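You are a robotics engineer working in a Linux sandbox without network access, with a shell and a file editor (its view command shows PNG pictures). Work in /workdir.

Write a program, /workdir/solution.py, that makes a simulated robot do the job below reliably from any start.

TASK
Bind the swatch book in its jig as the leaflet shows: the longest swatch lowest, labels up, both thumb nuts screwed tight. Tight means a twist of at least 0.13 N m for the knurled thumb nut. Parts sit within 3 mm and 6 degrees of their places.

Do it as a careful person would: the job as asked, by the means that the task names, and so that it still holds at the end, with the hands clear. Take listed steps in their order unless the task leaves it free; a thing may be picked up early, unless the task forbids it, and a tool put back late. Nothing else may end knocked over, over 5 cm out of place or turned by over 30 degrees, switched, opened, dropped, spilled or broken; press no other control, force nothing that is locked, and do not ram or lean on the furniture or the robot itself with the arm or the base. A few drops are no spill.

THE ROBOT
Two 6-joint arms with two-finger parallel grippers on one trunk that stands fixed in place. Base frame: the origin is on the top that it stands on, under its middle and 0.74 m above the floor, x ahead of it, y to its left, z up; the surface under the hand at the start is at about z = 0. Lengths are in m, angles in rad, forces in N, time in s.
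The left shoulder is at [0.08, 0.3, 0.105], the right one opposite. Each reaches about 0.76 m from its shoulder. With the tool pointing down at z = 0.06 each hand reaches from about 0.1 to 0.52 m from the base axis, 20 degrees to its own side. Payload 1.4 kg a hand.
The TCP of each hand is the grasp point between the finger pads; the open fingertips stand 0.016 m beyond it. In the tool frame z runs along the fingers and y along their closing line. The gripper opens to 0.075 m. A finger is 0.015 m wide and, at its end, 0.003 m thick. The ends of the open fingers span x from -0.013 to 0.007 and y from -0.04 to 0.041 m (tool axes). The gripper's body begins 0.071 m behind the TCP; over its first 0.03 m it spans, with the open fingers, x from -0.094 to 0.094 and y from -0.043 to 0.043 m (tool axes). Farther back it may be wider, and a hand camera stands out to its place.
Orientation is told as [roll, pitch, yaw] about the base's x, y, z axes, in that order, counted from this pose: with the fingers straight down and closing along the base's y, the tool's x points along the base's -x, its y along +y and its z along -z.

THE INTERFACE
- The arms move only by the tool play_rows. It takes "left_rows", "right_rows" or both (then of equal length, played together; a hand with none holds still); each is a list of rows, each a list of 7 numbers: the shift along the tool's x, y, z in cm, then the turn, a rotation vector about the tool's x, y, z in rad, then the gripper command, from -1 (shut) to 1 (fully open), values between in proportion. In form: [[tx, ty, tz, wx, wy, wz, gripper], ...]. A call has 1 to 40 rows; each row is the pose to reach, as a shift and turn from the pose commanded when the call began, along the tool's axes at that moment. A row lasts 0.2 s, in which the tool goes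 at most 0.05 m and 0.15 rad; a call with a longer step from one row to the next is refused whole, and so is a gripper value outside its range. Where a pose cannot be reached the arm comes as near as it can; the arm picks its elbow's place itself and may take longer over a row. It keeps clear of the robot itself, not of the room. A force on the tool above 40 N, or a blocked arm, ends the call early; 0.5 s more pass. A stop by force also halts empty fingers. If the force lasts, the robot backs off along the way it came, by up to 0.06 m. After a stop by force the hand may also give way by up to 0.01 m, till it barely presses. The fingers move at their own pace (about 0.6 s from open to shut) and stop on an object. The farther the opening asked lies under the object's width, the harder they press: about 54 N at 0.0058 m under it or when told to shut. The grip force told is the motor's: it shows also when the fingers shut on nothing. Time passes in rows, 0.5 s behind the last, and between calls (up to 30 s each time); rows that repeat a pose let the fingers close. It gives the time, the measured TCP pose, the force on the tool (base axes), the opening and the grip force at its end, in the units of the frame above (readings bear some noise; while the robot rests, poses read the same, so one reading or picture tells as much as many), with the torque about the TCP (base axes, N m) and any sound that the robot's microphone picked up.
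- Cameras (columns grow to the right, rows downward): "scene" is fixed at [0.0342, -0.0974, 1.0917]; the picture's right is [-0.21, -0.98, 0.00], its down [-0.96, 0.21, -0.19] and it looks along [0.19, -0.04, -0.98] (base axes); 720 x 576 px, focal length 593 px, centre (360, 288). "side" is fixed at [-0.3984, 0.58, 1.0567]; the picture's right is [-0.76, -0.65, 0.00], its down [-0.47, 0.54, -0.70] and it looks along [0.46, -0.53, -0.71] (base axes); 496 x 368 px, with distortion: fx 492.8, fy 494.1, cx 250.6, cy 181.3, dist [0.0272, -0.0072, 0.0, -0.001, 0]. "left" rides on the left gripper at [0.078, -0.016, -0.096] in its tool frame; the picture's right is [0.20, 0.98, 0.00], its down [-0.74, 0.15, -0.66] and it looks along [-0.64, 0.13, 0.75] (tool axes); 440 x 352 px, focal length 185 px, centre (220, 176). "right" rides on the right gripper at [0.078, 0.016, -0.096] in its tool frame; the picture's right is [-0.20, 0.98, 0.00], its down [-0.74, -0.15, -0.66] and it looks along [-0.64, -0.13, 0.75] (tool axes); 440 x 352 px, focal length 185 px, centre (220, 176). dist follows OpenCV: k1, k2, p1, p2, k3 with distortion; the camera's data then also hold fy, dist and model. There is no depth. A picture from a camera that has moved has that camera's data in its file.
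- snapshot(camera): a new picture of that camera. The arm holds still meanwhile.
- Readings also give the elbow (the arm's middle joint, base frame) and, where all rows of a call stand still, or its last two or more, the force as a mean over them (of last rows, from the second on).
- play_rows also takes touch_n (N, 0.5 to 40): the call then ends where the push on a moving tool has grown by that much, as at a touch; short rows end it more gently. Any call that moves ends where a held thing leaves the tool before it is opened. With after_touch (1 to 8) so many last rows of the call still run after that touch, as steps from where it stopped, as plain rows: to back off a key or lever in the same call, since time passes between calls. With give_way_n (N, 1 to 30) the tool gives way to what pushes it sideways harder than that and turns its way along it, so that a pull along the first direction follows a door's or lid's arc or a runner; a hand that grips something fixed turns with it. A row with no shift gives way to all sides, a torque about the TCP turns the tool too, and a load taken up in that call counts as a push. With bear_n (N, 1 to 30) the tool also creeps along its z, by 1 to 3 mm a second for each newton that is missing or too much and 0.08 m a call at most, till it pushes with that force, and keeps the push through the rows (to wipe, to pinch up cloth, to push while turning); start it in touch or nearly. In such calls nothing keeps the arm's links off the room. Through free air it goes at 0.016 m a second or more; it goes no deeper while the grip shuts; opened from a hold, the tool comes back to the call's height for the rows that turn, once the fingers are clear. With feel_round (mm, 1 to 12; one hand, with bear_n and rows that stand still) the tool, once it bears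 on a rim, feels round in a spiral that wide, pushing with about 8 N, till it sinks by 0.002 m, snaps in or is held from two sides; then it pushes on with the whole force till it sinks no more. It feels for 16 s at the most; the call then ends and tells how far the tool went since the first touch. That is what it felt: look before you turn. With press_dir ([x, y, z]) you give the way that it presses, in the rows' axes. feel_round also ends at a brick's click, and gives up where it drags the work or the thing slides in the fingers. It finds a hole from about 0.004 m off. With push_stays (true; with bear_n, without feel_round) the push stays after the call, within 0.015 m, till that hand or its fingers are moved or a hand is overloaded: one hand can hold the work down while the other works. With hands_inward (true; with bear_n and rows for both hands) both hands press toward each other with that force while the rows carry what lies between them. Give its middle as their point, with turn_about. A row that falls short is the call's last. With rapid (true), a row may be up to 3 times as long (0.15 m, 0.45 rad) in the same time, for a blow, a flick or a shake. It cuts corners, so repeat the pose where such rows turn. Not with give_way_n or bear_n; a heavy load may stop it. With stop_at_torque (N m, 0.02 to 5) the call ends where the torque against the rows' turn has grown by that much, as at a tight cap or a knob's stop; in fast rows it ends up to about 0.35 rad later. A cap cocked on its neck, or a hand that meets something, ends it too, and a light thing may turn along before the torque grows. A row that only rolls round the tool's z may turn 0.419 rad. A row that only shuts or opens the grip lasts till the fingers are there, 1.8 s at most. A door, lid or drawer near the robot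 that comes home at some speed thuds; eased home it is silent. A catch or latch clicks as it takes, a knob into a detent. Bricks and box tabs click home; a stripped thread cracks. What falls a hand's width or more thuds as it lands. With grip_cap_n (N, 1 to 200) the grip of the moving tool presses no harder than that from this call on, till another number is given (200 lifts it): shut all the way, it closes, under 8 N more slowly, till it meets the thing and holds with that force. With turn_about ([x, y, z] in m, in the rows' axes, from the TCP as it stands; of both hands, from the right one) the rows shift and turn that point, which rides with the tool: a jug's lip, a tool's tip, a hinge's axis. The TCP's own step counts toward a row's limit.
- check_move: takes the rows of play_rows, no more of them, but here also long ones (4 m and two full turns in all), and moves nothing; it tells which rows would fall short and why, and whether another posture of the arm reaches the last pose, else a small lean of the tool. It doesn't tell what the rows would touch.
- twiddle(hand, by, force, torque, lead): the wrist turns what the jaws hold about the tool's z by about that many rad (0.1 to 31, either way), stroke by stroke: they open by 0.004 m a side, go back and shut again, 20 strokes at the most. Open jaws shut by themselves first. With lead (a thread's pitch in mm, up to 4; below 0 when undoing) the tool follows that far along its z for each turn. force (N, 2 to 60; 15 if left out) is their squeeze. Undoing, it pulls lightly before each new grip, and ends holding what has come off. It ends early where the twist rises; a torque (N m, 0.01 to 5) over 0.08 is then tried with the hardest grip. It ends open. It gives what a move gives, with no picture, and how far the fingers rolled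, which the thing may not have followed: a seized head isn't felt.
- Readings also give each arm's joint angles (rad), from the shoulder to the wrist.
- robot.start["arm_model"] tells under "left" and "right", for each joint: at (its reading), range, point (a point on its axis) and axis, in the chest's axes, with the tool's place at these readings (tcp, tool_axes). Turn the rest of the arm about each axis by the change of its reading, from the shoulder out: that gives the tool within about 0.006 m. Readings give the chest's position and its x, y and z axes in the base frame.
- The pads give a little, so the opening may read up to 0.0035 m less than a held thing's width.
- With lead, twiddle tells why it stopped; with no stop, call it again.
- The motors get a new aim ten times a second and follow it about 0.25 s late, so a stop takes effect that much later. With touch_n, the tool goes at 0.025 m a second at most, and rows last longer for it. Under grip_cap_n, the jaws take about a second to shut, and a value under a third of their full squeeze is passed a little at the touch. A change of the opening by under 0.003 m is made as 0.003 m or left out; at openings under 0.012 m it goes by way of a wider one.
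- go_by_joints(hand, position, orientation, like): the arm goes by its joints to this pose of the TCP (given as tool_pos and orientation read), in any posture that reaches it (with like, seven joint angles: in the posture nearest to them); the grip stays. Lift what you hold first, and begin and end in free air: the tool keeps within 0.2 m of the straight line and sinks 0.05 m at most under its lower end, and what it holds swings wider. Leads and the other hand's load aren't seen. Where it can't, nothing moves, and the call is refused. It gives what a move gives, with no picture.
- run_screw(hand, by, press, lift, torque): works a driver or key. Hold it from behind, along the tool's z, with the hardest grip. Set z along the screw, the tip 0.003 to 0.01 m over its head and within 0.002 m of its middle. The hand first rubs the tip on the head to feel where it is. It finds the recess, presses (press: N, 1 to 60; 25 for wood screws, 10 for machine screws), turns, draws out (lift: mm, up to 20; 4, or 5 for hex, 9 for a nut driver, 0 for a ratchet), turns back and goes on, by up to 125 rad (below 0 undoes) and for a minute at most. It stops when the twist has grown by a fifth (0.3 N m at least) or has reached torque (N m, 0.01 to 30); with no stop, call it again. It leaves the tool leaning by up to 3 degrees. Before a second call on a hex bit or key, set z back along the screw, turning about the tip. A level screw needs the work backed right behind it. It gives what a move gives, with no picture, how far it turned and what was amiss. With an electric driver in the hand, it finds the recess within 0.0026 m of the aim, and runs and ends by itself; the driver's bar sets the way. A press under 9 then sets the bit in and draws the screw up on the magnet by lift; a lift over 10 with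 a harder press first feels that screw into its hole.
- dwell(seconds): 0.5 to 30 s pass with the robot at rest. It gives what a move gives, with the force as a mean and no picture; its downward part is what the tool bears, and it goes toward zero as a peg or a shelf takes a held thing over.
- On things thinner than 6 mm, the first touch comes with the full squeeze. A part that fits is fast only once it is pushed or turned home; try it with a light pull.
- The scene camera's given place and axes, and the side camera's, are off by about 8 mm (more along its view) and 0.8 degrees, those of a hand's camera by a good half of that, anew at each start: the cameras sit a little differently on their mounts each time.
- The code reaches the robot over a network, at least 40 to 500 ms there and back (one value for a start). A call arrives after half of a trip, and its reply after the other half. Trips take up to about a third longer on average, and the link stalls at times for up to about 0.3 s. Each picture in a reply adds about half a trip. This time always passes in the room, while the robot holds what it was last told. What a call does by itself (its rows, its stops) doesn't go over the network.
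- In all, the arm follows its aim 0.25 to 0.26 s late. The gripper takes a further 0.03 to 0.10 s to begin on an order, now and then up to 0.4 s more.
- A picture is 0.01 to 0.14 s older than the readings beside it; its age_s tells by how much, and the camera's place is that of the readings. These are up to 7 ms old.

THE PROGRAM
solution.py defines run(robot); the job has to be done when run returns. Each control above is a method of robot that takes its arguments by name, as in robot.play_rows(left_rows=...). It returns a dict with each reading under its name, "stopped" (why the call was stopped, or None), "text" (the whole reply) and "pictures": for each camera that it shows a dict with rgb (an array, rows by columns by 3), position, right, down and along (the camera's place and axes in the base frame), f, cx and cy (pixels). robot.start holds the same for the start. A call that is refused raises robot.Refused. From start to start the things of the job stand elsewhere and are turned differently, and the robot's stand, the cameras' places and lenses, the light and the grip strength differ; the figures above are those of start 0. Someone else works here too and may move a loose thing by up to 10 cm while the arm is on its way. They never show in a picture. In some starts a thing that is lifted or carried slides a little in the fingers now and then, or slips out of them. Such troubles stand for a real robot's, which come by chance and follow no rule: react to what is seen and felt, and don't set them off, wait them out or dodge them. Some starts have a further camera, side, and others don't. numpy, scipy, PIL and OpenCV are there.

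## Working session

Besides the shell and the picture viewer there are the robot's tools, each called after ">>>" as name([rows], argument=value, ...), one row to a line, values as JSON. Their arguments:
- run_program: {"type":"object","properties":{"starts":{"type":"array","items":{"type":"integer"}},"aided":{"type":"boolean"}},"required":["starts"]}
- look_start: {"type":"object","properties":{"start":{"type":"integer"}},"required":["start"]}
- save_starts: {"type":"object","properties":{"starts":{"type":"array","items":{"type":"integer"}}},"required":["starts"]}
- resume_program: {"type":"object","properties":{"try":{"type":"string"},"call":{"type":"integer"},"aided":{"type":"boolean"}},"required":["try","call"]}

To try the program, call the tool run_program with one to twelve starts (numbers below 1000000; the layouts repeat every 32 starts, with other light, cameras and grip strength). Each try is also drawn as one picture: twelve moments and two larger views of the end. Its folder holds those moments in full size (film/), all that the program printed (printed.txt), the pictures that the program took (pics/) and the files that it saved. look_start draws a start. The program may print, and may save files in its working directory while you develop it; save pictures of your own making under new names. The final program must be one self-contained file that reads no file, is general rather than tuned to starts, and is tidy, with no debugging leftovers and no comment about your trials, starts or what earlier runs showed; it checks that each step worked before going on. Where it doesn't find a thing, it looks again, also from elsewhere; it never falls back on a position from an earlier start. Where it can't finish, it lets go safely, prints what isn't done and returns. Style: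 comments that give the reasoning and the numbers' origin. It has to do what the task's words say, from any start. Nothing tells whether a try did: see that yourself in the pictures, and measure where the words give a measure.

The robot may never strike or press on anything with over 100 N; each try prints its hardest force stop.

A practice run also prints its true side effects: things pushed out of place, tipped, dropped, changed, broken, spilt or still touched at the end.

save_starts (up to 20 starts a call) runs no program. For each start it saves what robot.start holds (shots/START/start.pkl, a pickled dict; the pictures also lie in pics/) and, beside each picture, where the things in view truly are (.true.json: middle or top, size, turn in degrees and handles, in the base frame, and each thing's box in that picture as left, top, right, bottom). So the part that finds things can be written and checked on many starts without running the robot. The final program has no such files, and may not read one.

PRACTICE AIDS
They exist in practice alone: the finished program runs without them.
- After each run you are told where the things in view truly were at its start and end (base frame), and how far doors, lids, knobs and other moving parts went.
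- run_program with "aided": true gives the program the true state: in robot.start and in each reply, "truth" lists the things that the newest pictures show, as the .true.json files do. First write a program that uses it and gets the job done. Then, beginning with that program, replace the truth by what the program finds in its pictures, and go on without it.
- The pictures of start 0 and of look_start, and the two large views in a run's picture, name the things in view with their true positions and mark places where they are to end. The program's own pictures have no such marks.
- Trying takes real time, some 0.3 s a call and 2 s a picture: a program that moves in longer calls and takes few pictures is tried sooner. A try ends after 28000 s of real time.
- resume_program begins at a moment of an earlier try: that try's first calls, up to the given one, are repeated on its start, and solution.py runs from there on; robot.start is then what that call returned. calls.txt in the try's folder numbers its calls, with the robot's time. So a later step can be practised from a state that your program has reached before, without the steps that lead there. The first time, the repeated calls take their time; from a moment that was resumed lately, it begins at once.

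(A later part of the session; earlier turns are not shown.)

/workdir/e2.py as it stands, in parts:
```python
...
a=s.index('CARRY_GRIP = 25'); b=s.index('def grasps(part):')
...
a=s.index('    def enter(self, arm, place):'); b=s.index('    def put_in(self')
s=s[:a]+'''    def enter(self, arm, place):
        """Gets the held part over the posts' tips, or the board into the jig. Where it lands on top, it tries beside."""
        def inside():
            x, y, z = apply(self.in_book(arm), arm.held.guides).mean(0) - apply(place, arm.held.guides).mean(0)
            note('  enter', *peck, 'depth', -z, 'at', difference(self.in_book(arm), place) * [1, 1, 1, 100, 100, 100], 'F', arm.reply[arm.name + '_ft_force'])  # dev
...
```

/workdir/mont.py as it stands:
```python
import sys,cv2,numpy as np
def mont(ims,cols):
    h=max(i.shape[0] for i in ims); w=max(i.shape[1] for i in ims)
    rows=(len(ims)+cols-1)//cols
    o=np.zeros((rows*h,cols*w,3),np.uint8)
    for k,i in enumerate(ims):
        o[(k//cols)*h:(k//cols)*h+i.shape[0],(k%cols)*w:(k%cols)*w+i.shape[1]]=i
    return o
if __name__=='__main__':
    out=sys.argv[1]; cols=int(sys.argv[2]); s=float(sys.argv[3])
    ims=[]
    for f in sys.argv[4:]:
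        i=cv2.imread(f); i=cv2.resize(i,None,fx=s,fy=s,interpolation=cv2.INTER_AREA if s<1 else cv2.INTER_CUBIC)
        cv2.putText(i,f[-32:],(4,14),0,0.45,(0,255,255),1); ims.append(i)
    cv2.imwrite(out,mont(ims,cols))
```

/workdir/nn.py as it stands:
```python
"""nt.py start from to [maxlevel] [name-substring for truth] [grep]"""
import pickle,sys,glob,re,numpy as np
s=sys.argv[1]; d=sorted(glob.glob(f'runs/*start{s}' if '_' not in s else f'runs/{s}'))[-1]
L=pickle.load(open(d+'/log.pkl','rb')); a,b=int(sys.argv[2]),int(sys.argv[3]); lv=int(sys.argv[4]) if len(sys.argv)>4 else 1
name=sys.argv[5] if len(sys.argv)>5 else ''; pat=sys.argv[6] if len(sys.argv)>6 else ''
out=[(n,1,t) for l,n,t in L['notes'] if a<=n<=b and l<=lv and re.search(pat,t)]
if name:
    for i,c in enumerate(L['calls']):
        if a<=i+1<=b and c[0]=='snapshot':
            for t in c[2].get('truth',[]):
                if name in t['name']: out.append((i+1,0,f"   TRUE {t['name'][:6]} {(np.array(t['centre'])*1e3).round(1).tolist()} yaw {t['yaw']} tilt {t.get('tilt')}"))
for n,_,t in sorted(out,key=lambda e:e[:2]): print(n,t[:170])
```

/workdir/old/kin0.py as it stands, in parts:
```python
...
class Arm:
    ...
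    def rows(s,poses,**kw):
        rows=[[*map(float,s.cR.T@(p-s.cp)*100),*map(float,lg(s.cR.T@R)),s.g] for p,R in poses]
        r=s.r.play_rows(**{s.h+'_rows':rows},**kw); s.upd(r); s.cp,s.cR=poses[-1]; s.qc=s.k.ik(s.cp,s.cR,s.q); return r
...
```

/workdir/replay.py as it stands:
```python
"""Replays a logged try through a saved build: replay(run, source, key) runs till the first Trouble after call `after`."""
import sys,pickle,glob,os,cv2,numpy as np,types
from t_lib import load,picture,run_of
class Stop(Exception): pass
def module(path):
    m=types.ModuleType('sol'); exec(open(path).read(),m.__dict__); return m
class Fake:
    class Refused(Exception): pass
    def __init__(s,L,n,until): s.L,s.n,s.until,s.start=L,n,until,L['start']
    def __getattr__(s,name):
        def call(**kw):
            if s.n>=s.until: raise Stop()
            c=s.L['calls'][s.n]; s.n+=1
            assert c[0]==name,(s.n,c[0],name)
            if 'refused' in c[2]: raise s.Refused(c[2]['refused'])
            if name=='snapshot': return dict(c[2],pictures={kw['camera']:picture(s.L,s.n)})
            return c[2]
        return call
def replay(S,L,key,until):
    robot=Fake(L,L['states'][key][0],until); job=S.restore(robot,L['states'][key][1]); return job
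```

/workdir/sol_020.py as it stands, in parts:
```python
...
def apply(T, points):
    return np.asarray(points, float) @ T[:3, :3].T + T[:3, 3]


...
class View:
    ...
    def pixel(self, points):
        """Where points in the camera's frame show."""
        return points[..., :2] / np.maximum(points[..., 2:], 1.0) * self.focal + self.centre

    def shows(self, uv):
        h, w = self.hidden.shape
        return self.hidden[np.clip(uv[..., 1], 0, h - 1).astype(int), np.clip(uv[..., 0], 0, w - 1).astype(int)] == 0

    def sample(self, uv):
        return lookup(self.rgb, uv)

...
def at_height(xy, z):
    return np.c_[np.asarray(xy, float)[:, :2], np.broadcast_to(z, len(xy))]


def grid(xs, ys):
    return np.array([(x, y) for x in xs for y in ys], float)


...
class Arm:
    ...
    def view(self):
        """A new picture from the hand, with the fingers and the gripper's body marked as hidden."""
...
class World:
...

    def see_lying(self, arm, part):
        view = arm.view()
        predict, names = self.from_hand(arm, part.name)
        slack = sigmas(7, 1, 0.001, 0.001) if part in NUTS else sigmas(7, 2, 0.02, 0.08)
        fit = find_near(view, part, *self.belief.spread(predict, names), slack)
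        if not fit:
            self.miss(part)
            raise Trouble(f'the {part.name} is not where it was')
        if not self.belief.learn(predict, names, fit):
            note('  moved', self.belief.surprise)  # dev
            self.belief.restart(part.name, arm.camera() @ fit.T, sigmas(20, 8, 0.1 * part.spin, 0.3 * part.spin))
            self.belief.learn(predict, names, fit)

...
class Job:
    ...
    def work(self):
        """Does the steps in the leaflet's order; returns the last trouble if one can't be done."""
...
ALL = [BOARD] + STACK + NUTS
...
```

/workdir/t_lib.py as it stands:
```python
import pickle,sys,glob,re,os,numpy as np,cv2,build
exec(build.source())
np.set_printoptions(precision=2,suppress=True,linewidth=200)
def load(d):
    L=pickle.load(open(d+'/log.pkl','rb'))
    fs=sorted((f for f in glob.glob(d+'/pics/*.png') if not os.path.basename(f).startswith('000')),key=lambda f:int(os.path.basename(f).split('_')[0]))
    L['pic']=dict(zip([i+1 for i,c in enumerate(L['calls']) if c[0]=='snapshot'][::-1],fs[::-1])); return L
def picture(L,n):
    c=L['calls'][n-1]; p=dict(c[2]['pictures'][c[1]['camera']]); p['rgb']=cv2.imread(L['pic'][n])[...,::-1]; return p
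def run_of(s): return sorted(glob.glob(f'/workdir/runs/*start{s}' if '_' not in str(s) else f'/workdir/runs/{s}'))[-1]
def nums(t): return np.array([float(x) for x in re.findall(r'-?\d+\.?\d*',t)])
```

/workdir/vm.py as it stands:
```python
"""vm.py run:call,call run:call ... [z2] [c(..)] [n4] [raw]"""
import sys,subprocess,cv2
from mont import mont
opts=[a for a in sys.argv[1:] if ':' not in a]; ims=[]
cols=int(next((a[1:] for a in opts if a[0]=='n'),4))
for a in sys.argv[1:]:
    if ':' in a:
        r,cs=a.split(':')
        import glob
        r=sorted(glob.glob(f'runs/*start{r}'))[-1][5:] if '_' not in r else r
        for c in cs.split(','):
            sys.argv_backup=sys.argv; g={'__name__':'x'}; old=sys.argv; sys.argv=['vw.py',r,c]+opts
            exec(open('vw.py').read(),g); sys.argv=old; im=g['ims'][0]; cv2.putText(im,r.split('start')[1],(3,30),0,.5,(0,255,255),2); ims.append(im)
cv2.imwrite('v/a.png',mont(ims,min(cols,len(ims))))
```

```bash
cd /workdir && cat t_twist.py t_reach.py; python t_twist.py 71 73 77 79 81 83 85 | cut -c1-220 | tail -70
```

```text
from t_lib import *
for s in sys.argv[1:]:
    L=load(run_of(s)); C=L['calls']; print('==',s); last=None
    for l,n,t in L['notes']:
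        if t.startswith('  stroke'):
            v=nums(t)
            nxt=next((c[2]['truth'] for c in C[n:] if c[0]=='snapshot'),[])
            nuts=sorted((round(x['centre'][0]*1e3),round(x['centre'][2]*1e3),x['yaw']) for x in nxt if 'nut' in x['name'] and x['centre'][2]>0.05)
            side='left' if C[n-1][1].get('left_rows') else 'right'
            F=[np.round(C[k][2][side+'_ft_force']).astype(int).tolist() for k in (n-3,n-2,n-1)]
            if v[4]>25 or len(sys.argv)==2: print(n,side[0],v[:5],nuts,F)
from replay import *
S=module('solution.py'); L=load(run_of(sys.argv[1])); job=replay(S,L,int(sys.argv[2]),10**6)
part=S.ALL[int(sys.argv[2])]; lies=job.belief[part.name]; print(lies[:3,3], job.world.where('leaflet')[:3,3], S.yaw_of(job.world.where('leaflet')))
fingers=S.gripper_points(S.opening_for(part))
for arm in job.arms[1:]:
    print('unsure',arm.unsure())
    for G,c in S.grasps(part):
        q=arm.solve(lies@G,1)
        if q is None: continue
        if S.margin(q)>-0.1: print(round(np.degrees(S.turn_of(G))),round(np.degrees(np.arcsin(-G[0,2]))),'margin %.2f'%S.margin(q),'gap',np.round(job.room.gap(arm,q,fingers)),np.round(job.room.gap(arm,arm.sunk(q,-35),fingers)),q.round(2))
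== 71
545 l [ 0.07  0.09  0.29 18.9  45.7 ] [(320, 59, 63.0)] [[-4, 4, 1], [7, -1, 5], [5, -3, 3]]
554 l [ 0.59  0.46  0.41 18.9  49.9 ] [(320, 59, 31.0)] [[-6, 3, 1], [7, -2, 5], [4, -4, 3]]
563 l [ 0.63  0.5   0.42 18.9  50.8 ] [(320, 59, 28.0)] [[-5, 2, 1], [4, -2, 3], [4, -4, 3]]
667 l [ 0.08  0.11  0.18 18.9  45.9 ] [(321, 59, 28.0), (366, 59, -155.0)] [[-7, 2, -1], [7, -2, 4], [4, -4, 3]]
676 l [ 0.19  0.53  0.62 18.5  47.4 ] [(320, 59, 28.0), (365, 59, 161.0)] [[-8, 3, 0], [8, -3, 4], [6, -5, 3]]
685 l [ 0.17  0.39  0.48 18.5  43.2 ] [] [[-8, 3, 0], [8, -2, 3], [6, -5, 2]]
== 73
729 r [ 0.1   0.1   0.18 19.   50.9 ] [(319, 59, 40.0)] [[-6, -4, 1], [7, 4, 3], [7, 3, 2]]
739 r [ 0.53  0.47  0.39 19.   48.9 ] [(319, 59, 8.0)] [[-6, -5, 1], [7, 4, 3], [7, 2, 4]]
749 r [ 0.57  0.47  0.41 19.   48.  ] [(319, 59, 5.0)] [[-5, -3, 0], [7, 3, 4], [6, 0, 2]]
886 r [ 0.1   0.12  0.14 18.2  44.4 ] [(319, 59, 5.0), (364, 59, 96.0)] [[-7, -5, 1], [7, 3, 3], [7, 2, 4]]
895 r [ 0.55  0.43  0.37 19.   50.8 ] [(319, 59, 5.0), (364, 59, 46.0)] [[-9, -6, 0], [8, 4, 5], [7, 1, 3]]
904 r [ 0.61  0.42  0.38 19.   48.6 ] [] [[-5, -3, 1], [8, 4, 4], [7, 2, 3]]
== 77
602 r [ 0.12  0.11  0.29 18.3  51.6 ] [(270, 59, -73.0)] [[-5, -4, 0], [7, 6, 4], [5, 1, 3]]
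611 r [ 0.4   0.61  0.45 18.9  51.6 ] [(270, 59, -91.0)] [[-5, -3, 0], [6, 6, 4], [6, 1, 4]]
621 r [ 0.31  0.64  0.47 18.9  51.4 ] [(270, 59, -93.0)] [[-5, -3, 0], [4, 4, 4], [6, 3, 4]]
766 r [ 0.14  0.06  0.14 18.   51.6 ] [(270, 59, -93.0), (315, 59, 179.0)] [[-4, -4, 0], [6, 4, 6], [7, 2, 5]]
775 r [ 0.6   0.45  0.38 18.9  52.2 ] [(270, 59, -93.0), (315, 59, 128.0)] [[-6, -4, 0], [6, 4, 3], [6, 2, 4]]
785 r [ 0.67  0.49  0.45 18.9  52.5 ] [] [[-6, -4, 1], [6, 3, 4], [7, 2, 3]]
== 79
568 l [ 0.08  0.07  0.21 18.2  43.5 ] [(319, 59, 154.0)] [[-4, 3, -1], [7, -2, 2], [4, -4, 3]]
578 l [ 0.19  0.18  0.3  18.4  42.4 ] [(320, 59, 119.0)] [[-6, 3, -1], [6, -2, 4], [4, -3, 3]]
588 l [ 0.34  0.16  0.1  18.4  48.  ] [(319, 59, 115.0)] [[-5, 3, -1], [6, -2, 4], [5, -3, 2]]
598 l [ 0.37  0.18  0.12 18.6  49.1 ] [(319, 59, 113.0)] [[-5, 4, 0], [6, -4, 3], [4, -3, 3]]
608 l [ 0.34  0.23  0.13 18.6  45.1 ] [(319, 59, 111.0)] [[-6, 3, 1], [6, -1, 3], [3, -3, 3]]
617 l [ 0.41  0.31  0.23 18.9  50.7 ] [(320, 59, 109.0)] [[-4, 3, 0], [5, -2, 4], [4, -4, 3]]
626 l [ 0.49  0.33  0.24 18.9  51.4 ] [(320, 59, 108.0)] [[-6, 3, 0], [6, -2, 4], [4, -4, 3]]
830 l [ 0.1   0.08  0.15 18.2  42.9 ] [(319, 59, 108.0), (364, 59, -130.0)] [[-6, 2, -2], [8, -2, 4], [5, -4, 5]]
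840 l [ 0.33  0.15  0.11 18.4  43.5 ] [(320, 59, 108.0), (365, 59, -168.0)] [[-7, 2, -2], [7, -3, 4], [4, -4, 2]]
849 l [ 0.4   0.25  0.19 18.6  49.7 ] [(320, 59, 108.0), (365, 59, -172.0)] [[-7, 2, 0], [7, -2, 4], [4, -4, 2]]
859 l [ 0.43  0.27  0.27 18.9  51.3 ] [] [[-8, 3, -2], [9, -2, 4], [5, -4, 3]]
== 81
565 l [ 0.07  0.15  0.34 18.3  43.6 ] [(319, 59, 78.0)] [[-6, 2, 0], [5, -3, 4], [4, -5, 3]]
574 l [ 0.51  0.37  0.23 18.9  46.1 ] [(319, 59, 67.0)] [[-6, 3, -1], [6, -2, 4], [4, -5, 2]]
583 l [ 0.61  0.45  0.3  18.9  49.6 ] [(320, 59, 64.0)] [[-8, 3, 0], [6, -3, 4], [4, -4, 2]]
799 l [ 0.1   0.11  0.22 18.9  47.5 ] [(320, 59, 65.0), (365, 59, 170.0)] [[-7, 2, 0], [8, -3, 3], [7, -4, 2]]
810 l [ 0.48  0.51  0.49 18.9  49.6 ] [(319, 59, 65.0), (364, 59, 133.0)] [[-6, 1, 0], [8, -3, 2], [6, -4, 3]]
820 l [ 0.37  0.55  0.5  18.9  48.3 ] [] [[-6, 3, -2], [7, -3, 2], [5, -4, 2]]
== 83
503 l [ 0.08  0.1   0.08 18.9  47.2 ] [(319, 59, 129.0)] [[-6, 3, 1], [7, -2, 4], [3, -4, 2]]
513 l [ 0.15  0.33  0.17 18.7  46.9 ] [(319, 59, -3.0)] [[-5, 2, -1], [5, 0, 4], [5, -4, 3]]
524 l [ 0.55  0.41  0.23 18.7  49.9 ] [(320, 59, -6.0)] [[-7, 4, 0], [6, -2, 5], [6, -4, 3]]
536 l [ 0.63  0.46  0.32 18.9  51.  ] [(320, 59, -8.0)] [[-6, 3, 0], [7, -1, 3], [5, -4, 3]]
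686 l [ 0.09  0.1   0.08 18.9  46.4 ] [(320, 59, -8.0), (365, 59, 62.0)] [[-6, 2, -1], [6, -1, 4], [3, -3, 3]]
695 l [ 0.39  0.17  0.12 18.5  48.5 ] [(319, 59, -8.0), (364, 59, 6.0)] [[-6, 1, -1], [7, -3, 4], [3, -2, 3]]
704 l [ 0.39  0.22  0.18 18.7  45.3 ] [(320, 59, -8.0), (365, 59, 5.0)] [[-6, 2, 0], [7, -3, 5], [4, -3, 3]]
713 l [ 0.42  0.25  0.18 18.7  46.7 ] [] [[-7, 2, 0], [5, -2, 4], [4, -3, 4]]
== 85
524 r [ 0.16  0.11  0.26 19.   45.5 ] [(320, 59, 102.0)] [[-6, -1, 0], [7, 3, 5], [6, 0, 4]]
534 r [ 0.46  0.55  0.51 18.9  48.6 ] [(319, 59, 63.0)] [[-5, -1, -1], [6, 1, 4], [7, -1, 2]]
544 r [ 0.37  0.59  0.56 18.9  48.  ] [(320, 59, 61.0)] [[-6, -3, -1], [7, 1, 5], [7, 0, 5]]
662 r [ 0.14  0.09  0.13 18.9  46.1 ] [(320, 59, 61.0), (365, 59, -157.0)] [[-6, -2, 0], [8, 3, 3], [7, 0, 4]]
671 r [ 0.19  0.46  0.58 18.5  46.5 ] [(320, 59, 61.0), (365, 59, 158.0)] [[-6, -1, -1], [9, 1, 3], [7, -1, 4]]
681 r [ 0.21  0.36  0.5  18.5  43.  ] [] [[-6, -2, 0], [6, 2, 4], [7, -2, 4]]
```

```bash
cd /workdir && python t_reach.py 72 11 | tail -30; cat t_scene.py t_nut.py
```

```text
[ 582.69 -464.82    0.  ] [ 497.34 -215.93    2.47] 0.02220936108679048
unsure 0.009399681747678251
0 -20 margin 0.35 gap [-3.  4.] [-2. 39.] [-0.32  1.11 -1.04  1.18  0.09 -0.28]
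0 -30 margin 0.80 gap [-3.  4.] [-3. 39.] [-0.34  0.84 -0.48  0.74  0.15 -0.28]
0 -42 margin 1.22 gap [-3.  4.] [-3. 36.] [-0.37  0.67 -0.09  0.32  0.22 -0.26]
30 -26 margin 0.51 gap [-16.   4.] [-12.  38.] [-0.39  0.98 -0.76  1.03  0.38 -0.82]
30 -35 margin 0.84 gap [-4.  4.] [11. 38.] [-0.44  0.83 -0.41  0.7   0.56 -0.8 ]
90 0 margin 0.11 gap [-94.   4.] [-81.  38.] [-0.08  1.26 -1.13  1.42 -0.53 -1.64]
-60 -14 margin 0.58 gap [-51.   4.] [-38.  38.] [-0.25  0.94 -0.68  0.96 -0.39  0.75]
-60 -20 margin 0.93 gap [-54.   4.] [-44.  38.] [-0.19  0.79 -0.33  0.6  -0.55  0.73]
-30 -17 margin 0.37 gap [-22.   4.] [-11.  39.] [-0.3   1.1  -1.01  1.16 -0.09  0.23]
-30 -26 margin 0.82 gap [-19.   4.] [-16.  39.] [-0.29  0.83 -0.46  0.71 -0.14  0.22]
-30 -35 margin 1.24 gap [-23.   4.] [-21.  36.] [-0.27  0.66 -0.07  0.29 -0.19  0.21]
from t_lib import *
import pickle as pk
class R:
    Refused=Exception
    def __init__(s,start): s.start=start
for d in sorted(glob.glob('runs/'+sys.argv[1]+'_*')):
    L=load(d); n=next(i+1 for i,c in enumerate(L['calls']) if c[0]=='snapshot' and c[1]['camera']=='scene')
    k=n-2
    while L['calls'][k][0]=='snapshot': k-=1
    J=Job(R(L['calls'][k][2])); w=J.world; v=View(picture(L,n),[]); NOTES.clear(); w.find_jig(v)
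    for hull in robot_hulls(J.arms): v.hide(inv(J.belief['scene']), hull)
    for p in SEARCH_ORDER: w.find_in_scene(v,p,False,0.75)
    tr=[np.array(t['centre'][:2])*1e3 for t in L['calls'][n-1][2]['truth'] if 'nut' in t['name']]
    print(d[-2:],'missing',[p.name for p in SEARCH_ORDER if p not in w.lying],'alikes',[p.name[:6] for p,_ in w.misses],[t.split('nut ')[1][:4] for _,_,t in NOTES if 'nut' in t],[round(min(np.linalg.norm(J.belief[p.name][:2,3]-t) for t in tr)) for p in NUTS if p in w.lying],flush=True)
from replay import *
import copy
N=module('solution.py')
for s in sys.argv[1:]:
    S=module('sol_019.py'); L=load(run_of(s)); job=replay(S,L,11,len(L['calls'])); old=S.find_near; rows=[]
    def find_near(view,part,T,C,slack,least=0.45):
        fit=old(view,part,T,C,slack,least)
        if part in S.NUTS:
            kind=sys._getframe(1).f_code.co_name
            if kind!='see_in_place':
                N.NOTES.clear(); new=N.find_near(view,N.NUTS[0],T,C,slack,least)
                rows.append((kind[4:],job.robot.n,fit is not None,new is not None,getattr(fit,'score',0),getattr(new,'score',0),N.NOTES[-1][2][22:70] if N.NOTES else ''))
        return fit
    S.find_near=find_near
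    try: job.work()
    except Stop: pass
    except AssertionError as e: print('diverged',e)
    for kind in ('lying','held'):
        r=[x for x in rows if x[0]==kind]
        print(s,kind,len(r),'old ok',sum(x[2] for x in r),'new ok',sum(x[3] for x in r),'new scores',np.round(sorted(x[5] for x in r),2)[:12])
        for x in r:
            if not x[3]: print('    ',x[1],x[6])
```

```bash
cd /workdir && python nn.py 020_start76 570 680 1 header "scene|TROUBLE|PICK|find header|down|shut" | cut -c1-170 | head -60; python vm.py 020_start76:580,640,648 z2 n3 raw 2>&1 | tail -3; cat replay.py vw.py
```

```text
572 TROUBLE the right arm was stopped: stopped in row 11 (right hand): the held thing left the tool; the commanded pose is now the measured one
578    TRUE header [354.0, -53.0, 16.0] yaw -90.0 tilt 32
578   find header card score 0.28 0.24 agree 0.77 0.62 off [2.2 -0.57 -4.2 1.38 5.0 1.07]
584    TRUE header [354.0, -53.0, 16.0] yaw -90.0 tilt 32
584 scene header card 0.46 [347.5 -35.4 8.0] 2.9 in sight 1.00
591    TRUE header [354.0, -53.0, 16.0] yaw -90.0 tilt 32
591 scene header card 0.46 [346.7 -36.8 8.0] 3.0 in sight 1.00
591 scene header card 0.46 [346.7 -36.8 8.0] 3.0 in sight 1.00
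598    TRUE header [354.0, -53.0, 16.0] yaw -90.0 tilt 32
598 scene header card 0.45 [347.6 -35.3 8.0] 2.9 in sight 1.00
598 scene header card 0.45 [347.6 -35.3 8.0] 2.9 in sight 1.00
598 PICK header card left cost 0.89 G 0.00 -0.00 flip False
608    TRUE header [354.0, -53.0, 16.0] yaw -90.0 tilt 32
610    TRUE header [354.0, -53.0, 16.0] yaw -90.0 tilt 32
615    TRUE header [354.0, -53.0, 16.0] yaw -90.0 tilt 32
615   find header card score 0.71 0.77 agree 0.35 0.78 off [-1.81 -12.9 7.8 53.4 8.1 17.8]
615 TROUBLE the left arm cannot take up the pose
615 PICK header card right cost 0.20 G 0.00 -0.00 flip False
624    TRUE header [354.0, -53.0, 16.0] yaw -90.0 tilt 32
626    TRUE header [354.0, -53.0, 16.0] yaw -90.0 tilt 32
631    TRUE header [354.0, -53.0, 16.0] yaw -90.0 tilt 32
631   find header card score 0.74 0.71 agree 0.75 0.77 off [-1.14 0.29 0.33 0.75 0.15 1.13]
633    TRUE header [354.0, -53.0, 16.0] yaw -90.0 tilt 32
633   find header card score 0.65 0.63 agree 0.92 0.92 off [0.28 -1.31 -2.6 1.14 -2.7 1.14]
635    TRUE header [354.0, -56.0, 11.0] yaw -90.0 tilt 20
635   find header card score 0.65 0.63 agree 0.33 0.41 off [-1.51 -4.3 -0.82 -1.06 1.34 6.8]
646    TRUE header [354.0, -56.0, 11.0] yaw -90.0 tilt 20
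646   find header card score 0.66 0.64 agree 0.89 0.85 off [0.94 -1.56 -2.2 -17.9 -1.25 -6.7]
651    TRUE header [354.0, -56.0, 11.0] yaw -90.0 tilt 20
651   find header card score 0.66 0.64 agree 0.93 0.93 off [0.03 0.13 0.16 -0.56 0.28 0.16]
653   down, short 11.4
653 TROUBLE the fingers meet something beside the header card
653 PICK header card right cost 1.06 G -2.1 -10.0 flip False
659    TRUE header [354.0, -54.0, 11.0] yaw -91.0 tilt 20
661    TRUE header [354.0, -54.0, 11.0] yaw -91.0 tilt 20
666    TRUE header [354.0, -54.0, 11.0] yaw -91.0 tilt 20
666   find header card score 0.77 0.73 agree 0.85 0.62 off [0.68 0.88 -1.39 2.6 -2.4 0.12]
668    TRUE header [354.0, -54.0, 11.0] yaw -91.0 tilt 20
668   find header card score 0.60 0.58 agree 0.77 0.80 off [-0.12 0.60 0.07 -0.08 -0.18 -0.50]
670    TRUE header [354.0, -54.0, 11.0] yaw -91.0 tilt 20
670   find header card score 0.62 0.59 agree 0.87 0.84 off [-0.40 1.65 -1.47 -0.18 2.2 -0.57]
672   down, short 15.2
672 TROUBLE the fingers meet something beside the header card
672 PICK header card right cost 2.7 G -9.9 10.0 flip False
677    TRUE header [354.0, -54.0, 11.0] yaw -91.0 tilt 20
679    TRUE header [354.0, -54.0, 11.0] yaw -91.0 tilt 20
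    ~~~~^^^^^^^^^^^^^^^^^^^^^^^^
  File "<string>", line 10, in <module>
KeyError: 580
"""Replays a logged try through a saved build: replay(run, source, key) runs till the first Trouble after call `after`."""
import sys,pickle,glob,os,cv2,numpy as np,types
from t_lib import load,picture,run_of
class Stop(Exception): pass
def module(path):
    m=types.ModuleType('sol'); exec(open(path).read(),m.__dict__); return m
class Fake:
    class Refused(Exception): pass
    def __init__(s,L,n,until): s.L,s.n,s.until,s.start=L,n,until,L['start']
    def __getattr__(s,name):
        def call(**kw):
            if s.n>=s.until: raise Stop()
            c=s.L['calls'][s.n]; s.n+=1
            assert c[0]==name,(s.n,c[0],name)
            if 'refused' in c[2]: raise s.Refused(c[2]['refused'])
            if name=='snapshot': return dict(c[2],pictures={kw['camera']:picture(s.L,s.n)})
            return c[2]
        return call
def replay(S,L,key,until):
    robot=Fake(L,L['states'][key][0],until); job=S.restore(robot,L['states'][key][1]); return job
"""vw.py run call... : hand pictures with the fitted edge points"""
import pickle,sys,cv2,glob,numpy as np
from mont import mont
d=glob.glob(f'runs/{sys.argv[1]}*')[0] if '_' in sys.argv[1] else None
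L=pickle.load(open(d+'/log.pkl','rb')); ims=[]
args=[a for a in sys.argv[2:] if a.isdigit()]; z=float(next((a[1:] for a in sys.argv[2:] if a[0]=='z'),1.5)); crop=next((eval(a[1:]) for a in sys.argv[2:] if a[0]=='c'),(0,440,0,290)); cols=int(next((a[1:] for a in sys.argv[2:] if a[0]=='n'),3))
import os
fs=sorted((f for f in glob.glob(d+'/pics/*.png') if not os.path.basename(f).startswith('000')),key=lambda f:int(os.path.basename(f).split('_')[0])); PIC=dict(zip([i+1 for i,c in enumerate(L['calls']) if c[0]=='snapshot'][::-1],fs[::-1]))
for c in map(int,args):
    f=PIC[c]; im=cv2.imread(f)
    if 'scene' in f: im=cv2.resize(im,(440,352),interpolation=cv2.INTER_AREA)
    im=cv2.resize(im,None,fx=z,fy=z,interpolation=cv2.INTER_CUBIC); last={}
    for n,tr in L['views']:
        if n==c and 'raw' not in sys.argv:
            for t in tr:
                if t[0] not in last or t[2].mean()>=last[t[0]][2].mean(): last[t[0]]=t
    for t in last.values():
        for p,o in zip(t[1],t[2]): cv2.circle(im,(int((p[0]+.5)*z),int((p[1]+.5)*z)),1,(0,255,0) if o else (255,0,255),-1)
    im=im[int(crop[2]*z):int(crop[3]*z),int(crop[0]*z):int(crop[1]*z)].copy(); cv2.putText(im,str(c),(3,14),0,.5,(0,0,255),2); ims.append(im)
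cv2.imwrite('v/a.png',mont(ims,min(cols,len(ims))))
```

```bash
cd /workdir && python vm.py 020_start76:578,615,633,651,670,659 z1.3 n3 raw 2>&1 | tail -3; for f in runs/019_*/notes.txt; do grep -E "^0 [0-9]+ (TROUBLE)" $f | cut -c1-100 | head -8 | sed "s/^/${f:14:2} /"; done
```

```text
64 0 360 TROUBLE the fingers meet something beside the white swatch
65 0 644 TROUBLE the second thumb nut is not to be seen in the fingers
65 0 692 TROUBLE the second thumb nut is not to be seen in the fingers
65 0 781 TROUBLE the second thumb nut is not on its post
65 0 840 TROUBLE the second thumb nut is not on its post
65 0 859 TROUBLE the right arm was stopped: stopped in row 10 (right hand): the held thing left the too
65 0 870 TROUBLE the second thumb nut is not on its post
67 0 365 TROUBLE the left arm was stopped: out of reach
67 0 385 TROUBLE the left arm was stopped: out of reach
67 0 405 TROUBLE the left arm was stopped: out of reach
67 0 422 TROUBLE the left arm was stopped: out of reach
67 0 433 TROUBLE the left arm was stopped: out of reach
67 0 455 TROUBLE the right arm was stopped: out of reach
67 0 477 TROUBLE the white swatch is not to be seen in the fingers
67 0 502 TROUBLE no free way for the arm
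68 0 824 TROUBLE the second thumb nut is not to be seen in the fingers
68 0 872 TROUBLE the second thumb nut is not to be seen in the fingers
69 0 390 TROUBLE the white swatch is not where it was
69 0 631 TROUBLE the first thumb nut is not to be seen in the fingers
74 0 25 TROUBLE the fingers meet something beside the white swatch
74 0 258 TROUBLE the left arm was stopped: stopped in row 5 (left hand): the held thing left the tool; 
74 0 318 TROUBLE the left arm was stopped: stopped in row 4 (left hand): the held thing left the tool; 
74 0 821 TROUBLE the binding strip is not to be seen in its place
74 0 951 TROUBLE the right arm was stopped: stopped in row 11 (right hand): the held thing left the too
74 0 1037 TROUBLE the first thumb nut is not to be seen in the fingers
74 0 1125 TROUBLE the first thumb nut is not to be seen in the fingers
74 0 1207 TROUBLE the first thumb nut is not to be seen in the fingers
75 0 25 TROUBLE the fingers meet something beside the white swatch
75 0 40 TROUBLE the white swatch is not where it was
75 0 158 TROUBLE the back board does not go in
75 0 531 TROUBLE the fingers meet something beside the white swatch
78 0 123 TROUBLE the back board does not go in
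78 0 424 TROUBLE the fingers meet something beside the white swatch
78 0 441 TROUBLE the fingers meet something beside the white swatch
78 0 458 TROUBLE the fingers meet something beside the white swatch
78 0 475 TROUBLE the fingers meet something beside the white swatch
78 0 628 TROUBLE the first thumb nut is not where it was
78 0 654 TROUBLE the first thumb nut is not where it was
78 0 668 TROUBLE the first thumb nut is not where it was
80 0 33 TROUBLE no free way for the arm
80 0 358 TROUBLE the left arm cannot take up the pose
80 0 659 TROUBLE the fingers meet something beside the first thumb nut
80 0 676 TROUBLE the fingers meet something beside the first thumb nut
80 0 742 TROUBLE the first thumb nut is not to be seen in the fingers
80 0 791 TROUBLE the first thumb nut is not to be seen in the fingers
80 0 824 TROUBLE the first thumb nut is not where it was
80 0 863 TROUBLE the first thumb nut is not to be seen in the fingers
87 0 587 TROUBLE the first thumb nut is not to be seen in the fingers
87 0 736 TROUBLE the second thumb nut is not where it was
90 0 477 TROUBLE the right arm was stopped: out of reach
90 0 662 TROUBLE the first thumb nut is not to be seen in the fingers
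```

View /workdir/v/a.png

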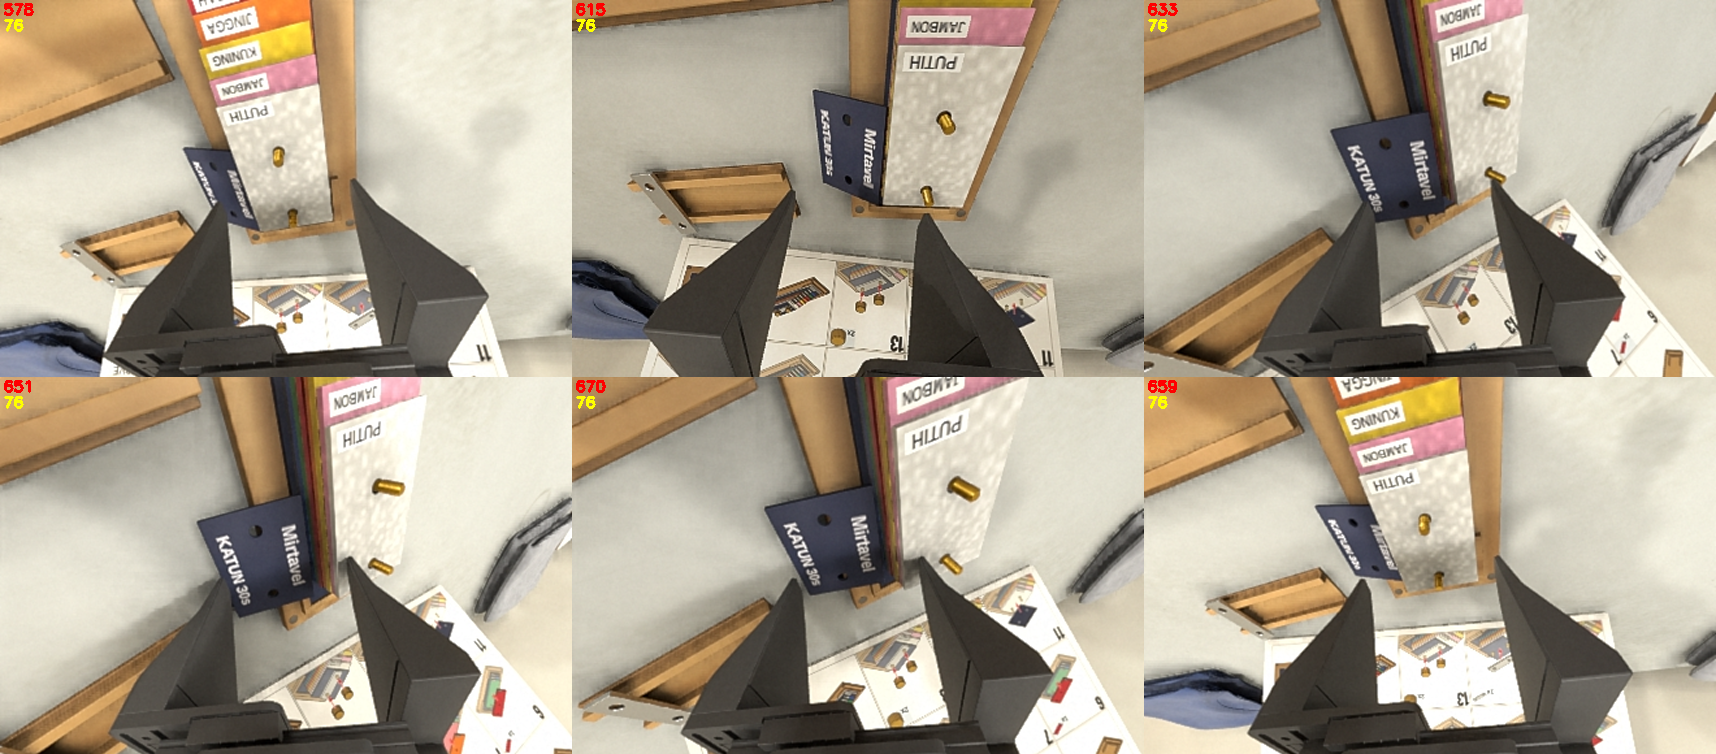

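```bash
cd /workdir && python nn.py 020_start70 470 870 1 "nut" "scene|TROUBLE|PICK|find first" | cut -c1-130 | grep -v "TRUE knurle .*tilt 0" | awk '{k=$2 $3 $4 $5 $6 $7 $8; if(k!=p) print; p=k}' | head -70
```

```text
472 TROUBLE the right arm was stopped: stopped in row 7 (right hand): the held thing left the tool; the commanded pose is now the 
484    TRUE knurle [427.0, -19.0, 10.0] yaw -76.0 tilt 90
498 scene first thumb nut 0.76 [420.3 -18.5 -0.00] 0.00 in sight 1.00
498 PICK first thumb nut left cost 0.30 G 0.00 -0.00 flip False
504    TRUE knurle [427.0, -19.0, 10.0] yaw -76.0 tilt 90
519   find first thumb nut score 0.82 0.82 agree 0.28 0.43 off [1.72 1.93 -5.5 0.01 0.00 0.00]
521    TRUE knurle [427.0, -19.0, 10.0] yaw -76.0 tilt 90
521   find first thumb nut score 0.82 0.74 agree 0.64 0.46 off [0.80 -1.14 0.17 -0.01 -0.01 -0.00]
523    TRUE knurle [427.0, -19.0, 10.0] yaw -76.0 tilt 90
523   find first thumb nut score 0.82 0.75 agree 0.65 0.31 off [-0.47 -1.14 0.38 -0.01 -0.00 -0.01]
525    TRUE knurle [427.0, -19.0, 10.0] yaw -76.0 tilt 90
525   find first thumb nut score 0.82 0.81 agree 0.44 0.51 off [-1.41 2.8 -0.21 0.00 0.00 0.01]
527    TRUE knurle [427.0, -19.0, 10.0] yaw -76.0 tilt 90
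527   find first thumb nut score 0.82 0.81 agree 0.46 0.52 off [0.58 0.87 -2.1 0.00 -0.00 0.00]
531 TROUBLE the fingers missed the first thumb nut
531 PICK first thumb nut left cost 0.96 G 0.00 -0.00 flip True
537    TRUE knurle [427.0, -19.0, 10.0] yaw -76.0 tilt 90
553   find first thumb nut score 0.83 0.79 agree 0.20 0.34 off [-5.3 -7.9 -0.14 -0.00 0.01 -0.00]
555    TRUE knurle [427.0, -19.0, 10.0] yaw -76.0 tilt 90
555   find first thumb nut score 0.84 0.80 agree 0.32 0.36 off [-1.29 -1.20 -1.26 0.00 -0.00 -0.00]
557    TRUE knurle [427.0, -19.0, 10.0] yaw -76.0 tilt 90
557   find first thumb nut score 0.84 0.80 agree 0.45 0.33 off [-0.19 0.74 0.02 0.00 0.00 0.00]
560    TRUE knurle [427.0, -19.0, 10.0] yaw -76.0 tilt 90
560   find first thumb nut score 0.84 0.79 agree 0.48 0.45 off [-0.31 0.27 1.23 0.00 0.00 0.00]
563 TROUBLE the fingers missed the first thumb nut
563 PICK first thumb nut left cost 1.23 G 0.00 -0.00 flip True
568    TRUE knurle [428.0, -16.0, 10.0] yaw -119.0 tilt 90
584   find first thumb nut score 0.82 0.53 agree 0.37 0.37 off [3.0 0.21 0.01 -0.00 -0.01 0.00]
584 TROUBLE the first thumb nut is not where it was
587    TRUE knurle [428.0, -16.0, 10.0] yaw -119.0 tilt 90
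601 scene first thumb nut 0.74 [251.5 219.3 56.1] 0.00 in sight 1.00
601 PICK first thumb nut left cost 0.13 G 0.00 -0.00 flip False
607    TRUE knurle [428.0, -16.0, 10.0] yaw -119.0 tilt 90
622   find first thumb nut score 0.75 0.64 agree 0.37 0.39 off [12.3 -5.6 -29.5 0.00 0.00 -0.00]
624    TRUE knurle [428.0, -16.0, 10.0] yaw -119.0 tilt 90
624   find first thumb nut score 0.75 0.74 agree 0.31 0.48 off [-1.28 -1.75 -0.16 -0.00 0.00 -0.00]
626    TRUE knurle [428.0, -16.0, 10.0] yaw -119.0 tilt 90
626   find first thumb nut score 0.74 0.70 agree 0.34 0.37 off [4.0 3.4 -3.5 0.01 0.01 0.03]
631    TRUE knurle [428.0, -16.0, 10.0] yaw -119.0 tilt 90
631   find first thumb nut score 0.76 0.75 agree 0.21 0.24 off [0.52 -4.3 -0.79 0.00 0.00 -0.00]
631 TROUBLE the first thumb nut is not where it was
636    TRUE knurle [428.0, -16.0, 10.0] yaw -119.0 tilt 90
649 scene first thumb nut 0.70 [421.0 -14.2 -0.00] 0.00 in sight 1.00
650    TRUE knurle [428.0, -16.0, 10.0] yaw -119.0 tilt 90
650 PICK first thumb nut right cost 3.2 G 0.00 -0.00 flip False spot [300.0 80.0 0.52]
656    TRUE knurle [428.0, -16.0, 10.0] yaw -119.0 tilt 90
656   find first thumb nut score 0.83 0.81 agree 0.48 0.47 off [2.1 -1.76 -7.6 -0.07 0.02 0.01]
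658    TRUE knurle [428.0, -16.0, 10.0] yaw -119.0 tilt 90
658   find first thumb nut score 0.83 0.78 agree 0.47 0.51 off [-0.06 -0.47 1.34 0.04 -0.09 -0.01]
660    TRUE knurle [428.0, -16.0, 10.0] yaw -119.0 tilt 90
660   find first thumb nut score 0.83 0.78 agree 0.34 0.40 off [-0.69 1.13 1.51 0.14 -0.09 -0.02]
662    TRUE knurle [428.0, -16.0, 10.0] yaw -119.0 tilt 90
662   find first thumb nut score 0.83 0.80 agree 0.48 0.46 off [0.29 0.36 0.61 0.03 -0.04 0.01]
666 TROUBLE the fingers missed the first thumb nut
672    TRUE knurle [429.0, -15.0, 10.0] yaw -119.0 tilt 90
672 PICK first thumb nut right cost 3.3 G 0.00 -0.00 flip True spot [300.0 80.0 0.00]
678    TRUE knurle [429.0, -15.0, 10.0] yaw -119.0 tilt 90
678   find first thumb nut score 0.83 0.57 agree 0.53 0.45 off [-0.88 0.02 1.28 -0.05 -0.18 0.03]
680    TRUE knurle [429.0, -15.0, 10.0] yaw -119.0 tilt 90
680   find first thumb nut score 0.82 0.76 agree 0.41 0.57 off [-2.5 6.4 0.38 -0.06 0.00 0.02]
682    TRUE knurle [429.0, -15.0, 10.0] yaw -119.0 tilt 90
682   find first thumb nut score 0.82 0.76 agree 0.38 0.33 off [-0.24 -0.59 -0.11 -0.00 0.00 -0.00]
685 TROUBLE the fingers missed the first thumb nut
685 PICK first thumb nut left cost 4.2 G 0.00 -0.00 flip True
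696    TRUE knurle [430.0, -15.0, 10.0] yaw -119.0 tilt 90
712   find first thumb nut score 0.84 0.82 agree 0.25 0.40 off [3.8 -9.7 -1.22 -0.00 0.00 0.02]
712 TROUBLE the left arm cannot take up the pose
712 PICK first thumb nut left cost 3.8 G 0.00 -0.00 flip True
715    TRUE knurle [430.0, -15.0, 10.0] yaw -119.0 tilt 90
731   find first thumb nut score 0.83 0.76 agree 0.53 0.36 off [-0.96 0.52 -1.75 0.00 -0.00 -0.00]
```

```bash
cd /workdir && python vm.py 020_start70:519,523,553,557,584,656,660,678 z3 n4 raw "c(140,300,90,230)" 2>&1 | tail -3; python - <<'E'
from t_lib import *
L=load('runs/020_start70')
print([c[1] for c in L['calls'][497:498]], [t for t in L['calls'][518][2]['truth'] if 'nut' in t['name']])
E
```

```text
[{'camera': 'scene'}] [{'name': 'knurled thumb nut', 'centre': [0.427, -0.019, 0.01], 'size': [0.02, 0.019, 0.013], 'yaw': -76.0, 'tilt': 90, 'foot_top_z': [0.0, 0.019]}, {'name': 'knurled thumb nut', 'centre': [0.372, -0.068, 0.007], 'size': [0.02, 0.019, 0.013], 'yaw': 120.0, 'tilt': 0, 'foot_top_z': [0.0, 0.013]}]
```

View /workdir/v/a.png

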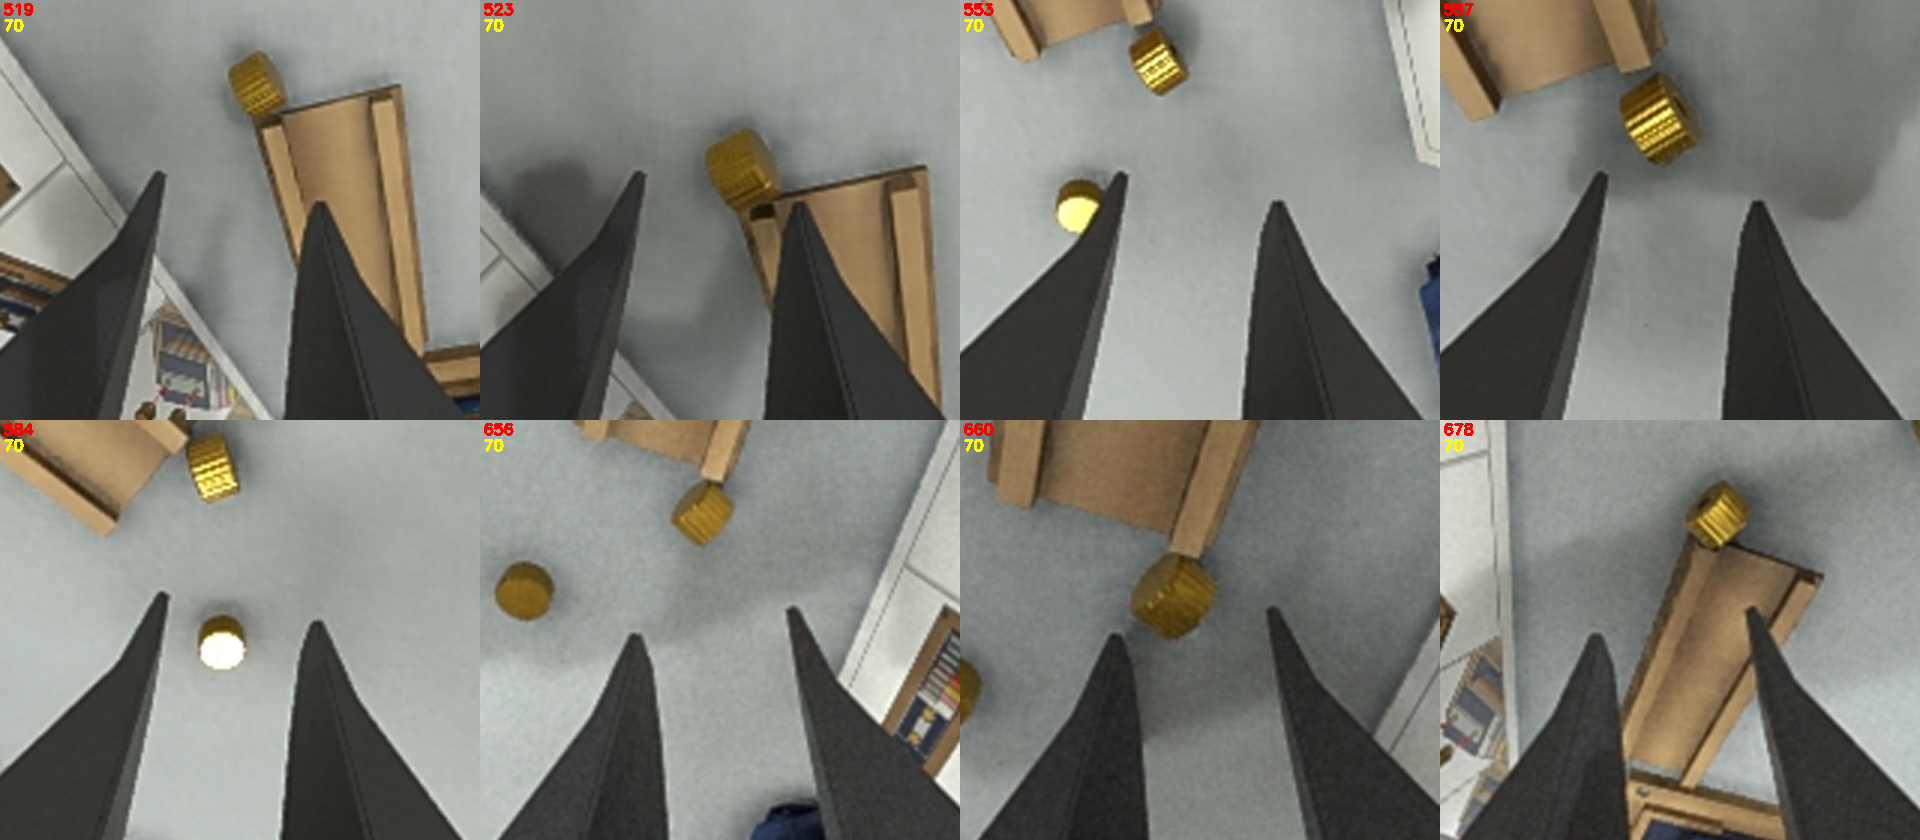

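```bash
cd /workdir && cat > t_print.py <<'E'
from replay import *
import glob
S=module('sol_020.py'); rows=[]
for d in sorted(glob.glob('runs/020_*')):
    L=load(d); ims=[]
    for key in (9,8,6,1):
        job=replay(S,L,key,len(L['calls'])); got=[]
        old=S.find_near
        def find_near(view,part,T,C,slack,least=0.45):
            fit=old(view,part,T,C,slack,least)
            if fit and sys._getframe(1).f_code.co_name=='see_lying' and part is S.ALL[key]:
                xs=np.arange(-35,35,0.5) if key==9 else np.arange(0,24,0.5)+part.x0
                pts=S.at_height(S.grid(xs,np.arange(-28,28,0.5)),part.thick); uv=view.pixel(S.apply(fit.T,pts))
                got.append((view.sample(uv)*(0.4+0.6*view.shows(uv))[:,None]).reshape(len(xs),-1,3))
                if len(got)==2: raise Stop()
            return fit
        S.find_near=find_near
        try: job.work()
        except Stop: pass
        S.find_near=old
        ims+=got[:2] if key in(9,8) else got[:1]
    rows.append(np.vstack(ims))
h=max(map(len,rows)); cv2.imwrite('v/a.png',cv2.resize(np.hstack([np.pad(r,((0,h-len(r)),(0,2),(0,0))) for r in rows])[...,::-1],None,fx=1.3,fy=1.3))
E
time python t_print.py
```

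```text
[ WARN:0@43.505] global loadsave.cpp:1063 imwrite_ Unsupported depth image for selected encoder is fallbacked to CV_8U.

real	0m43.881s
user	1m2.072s
sys	0m0.735s
```

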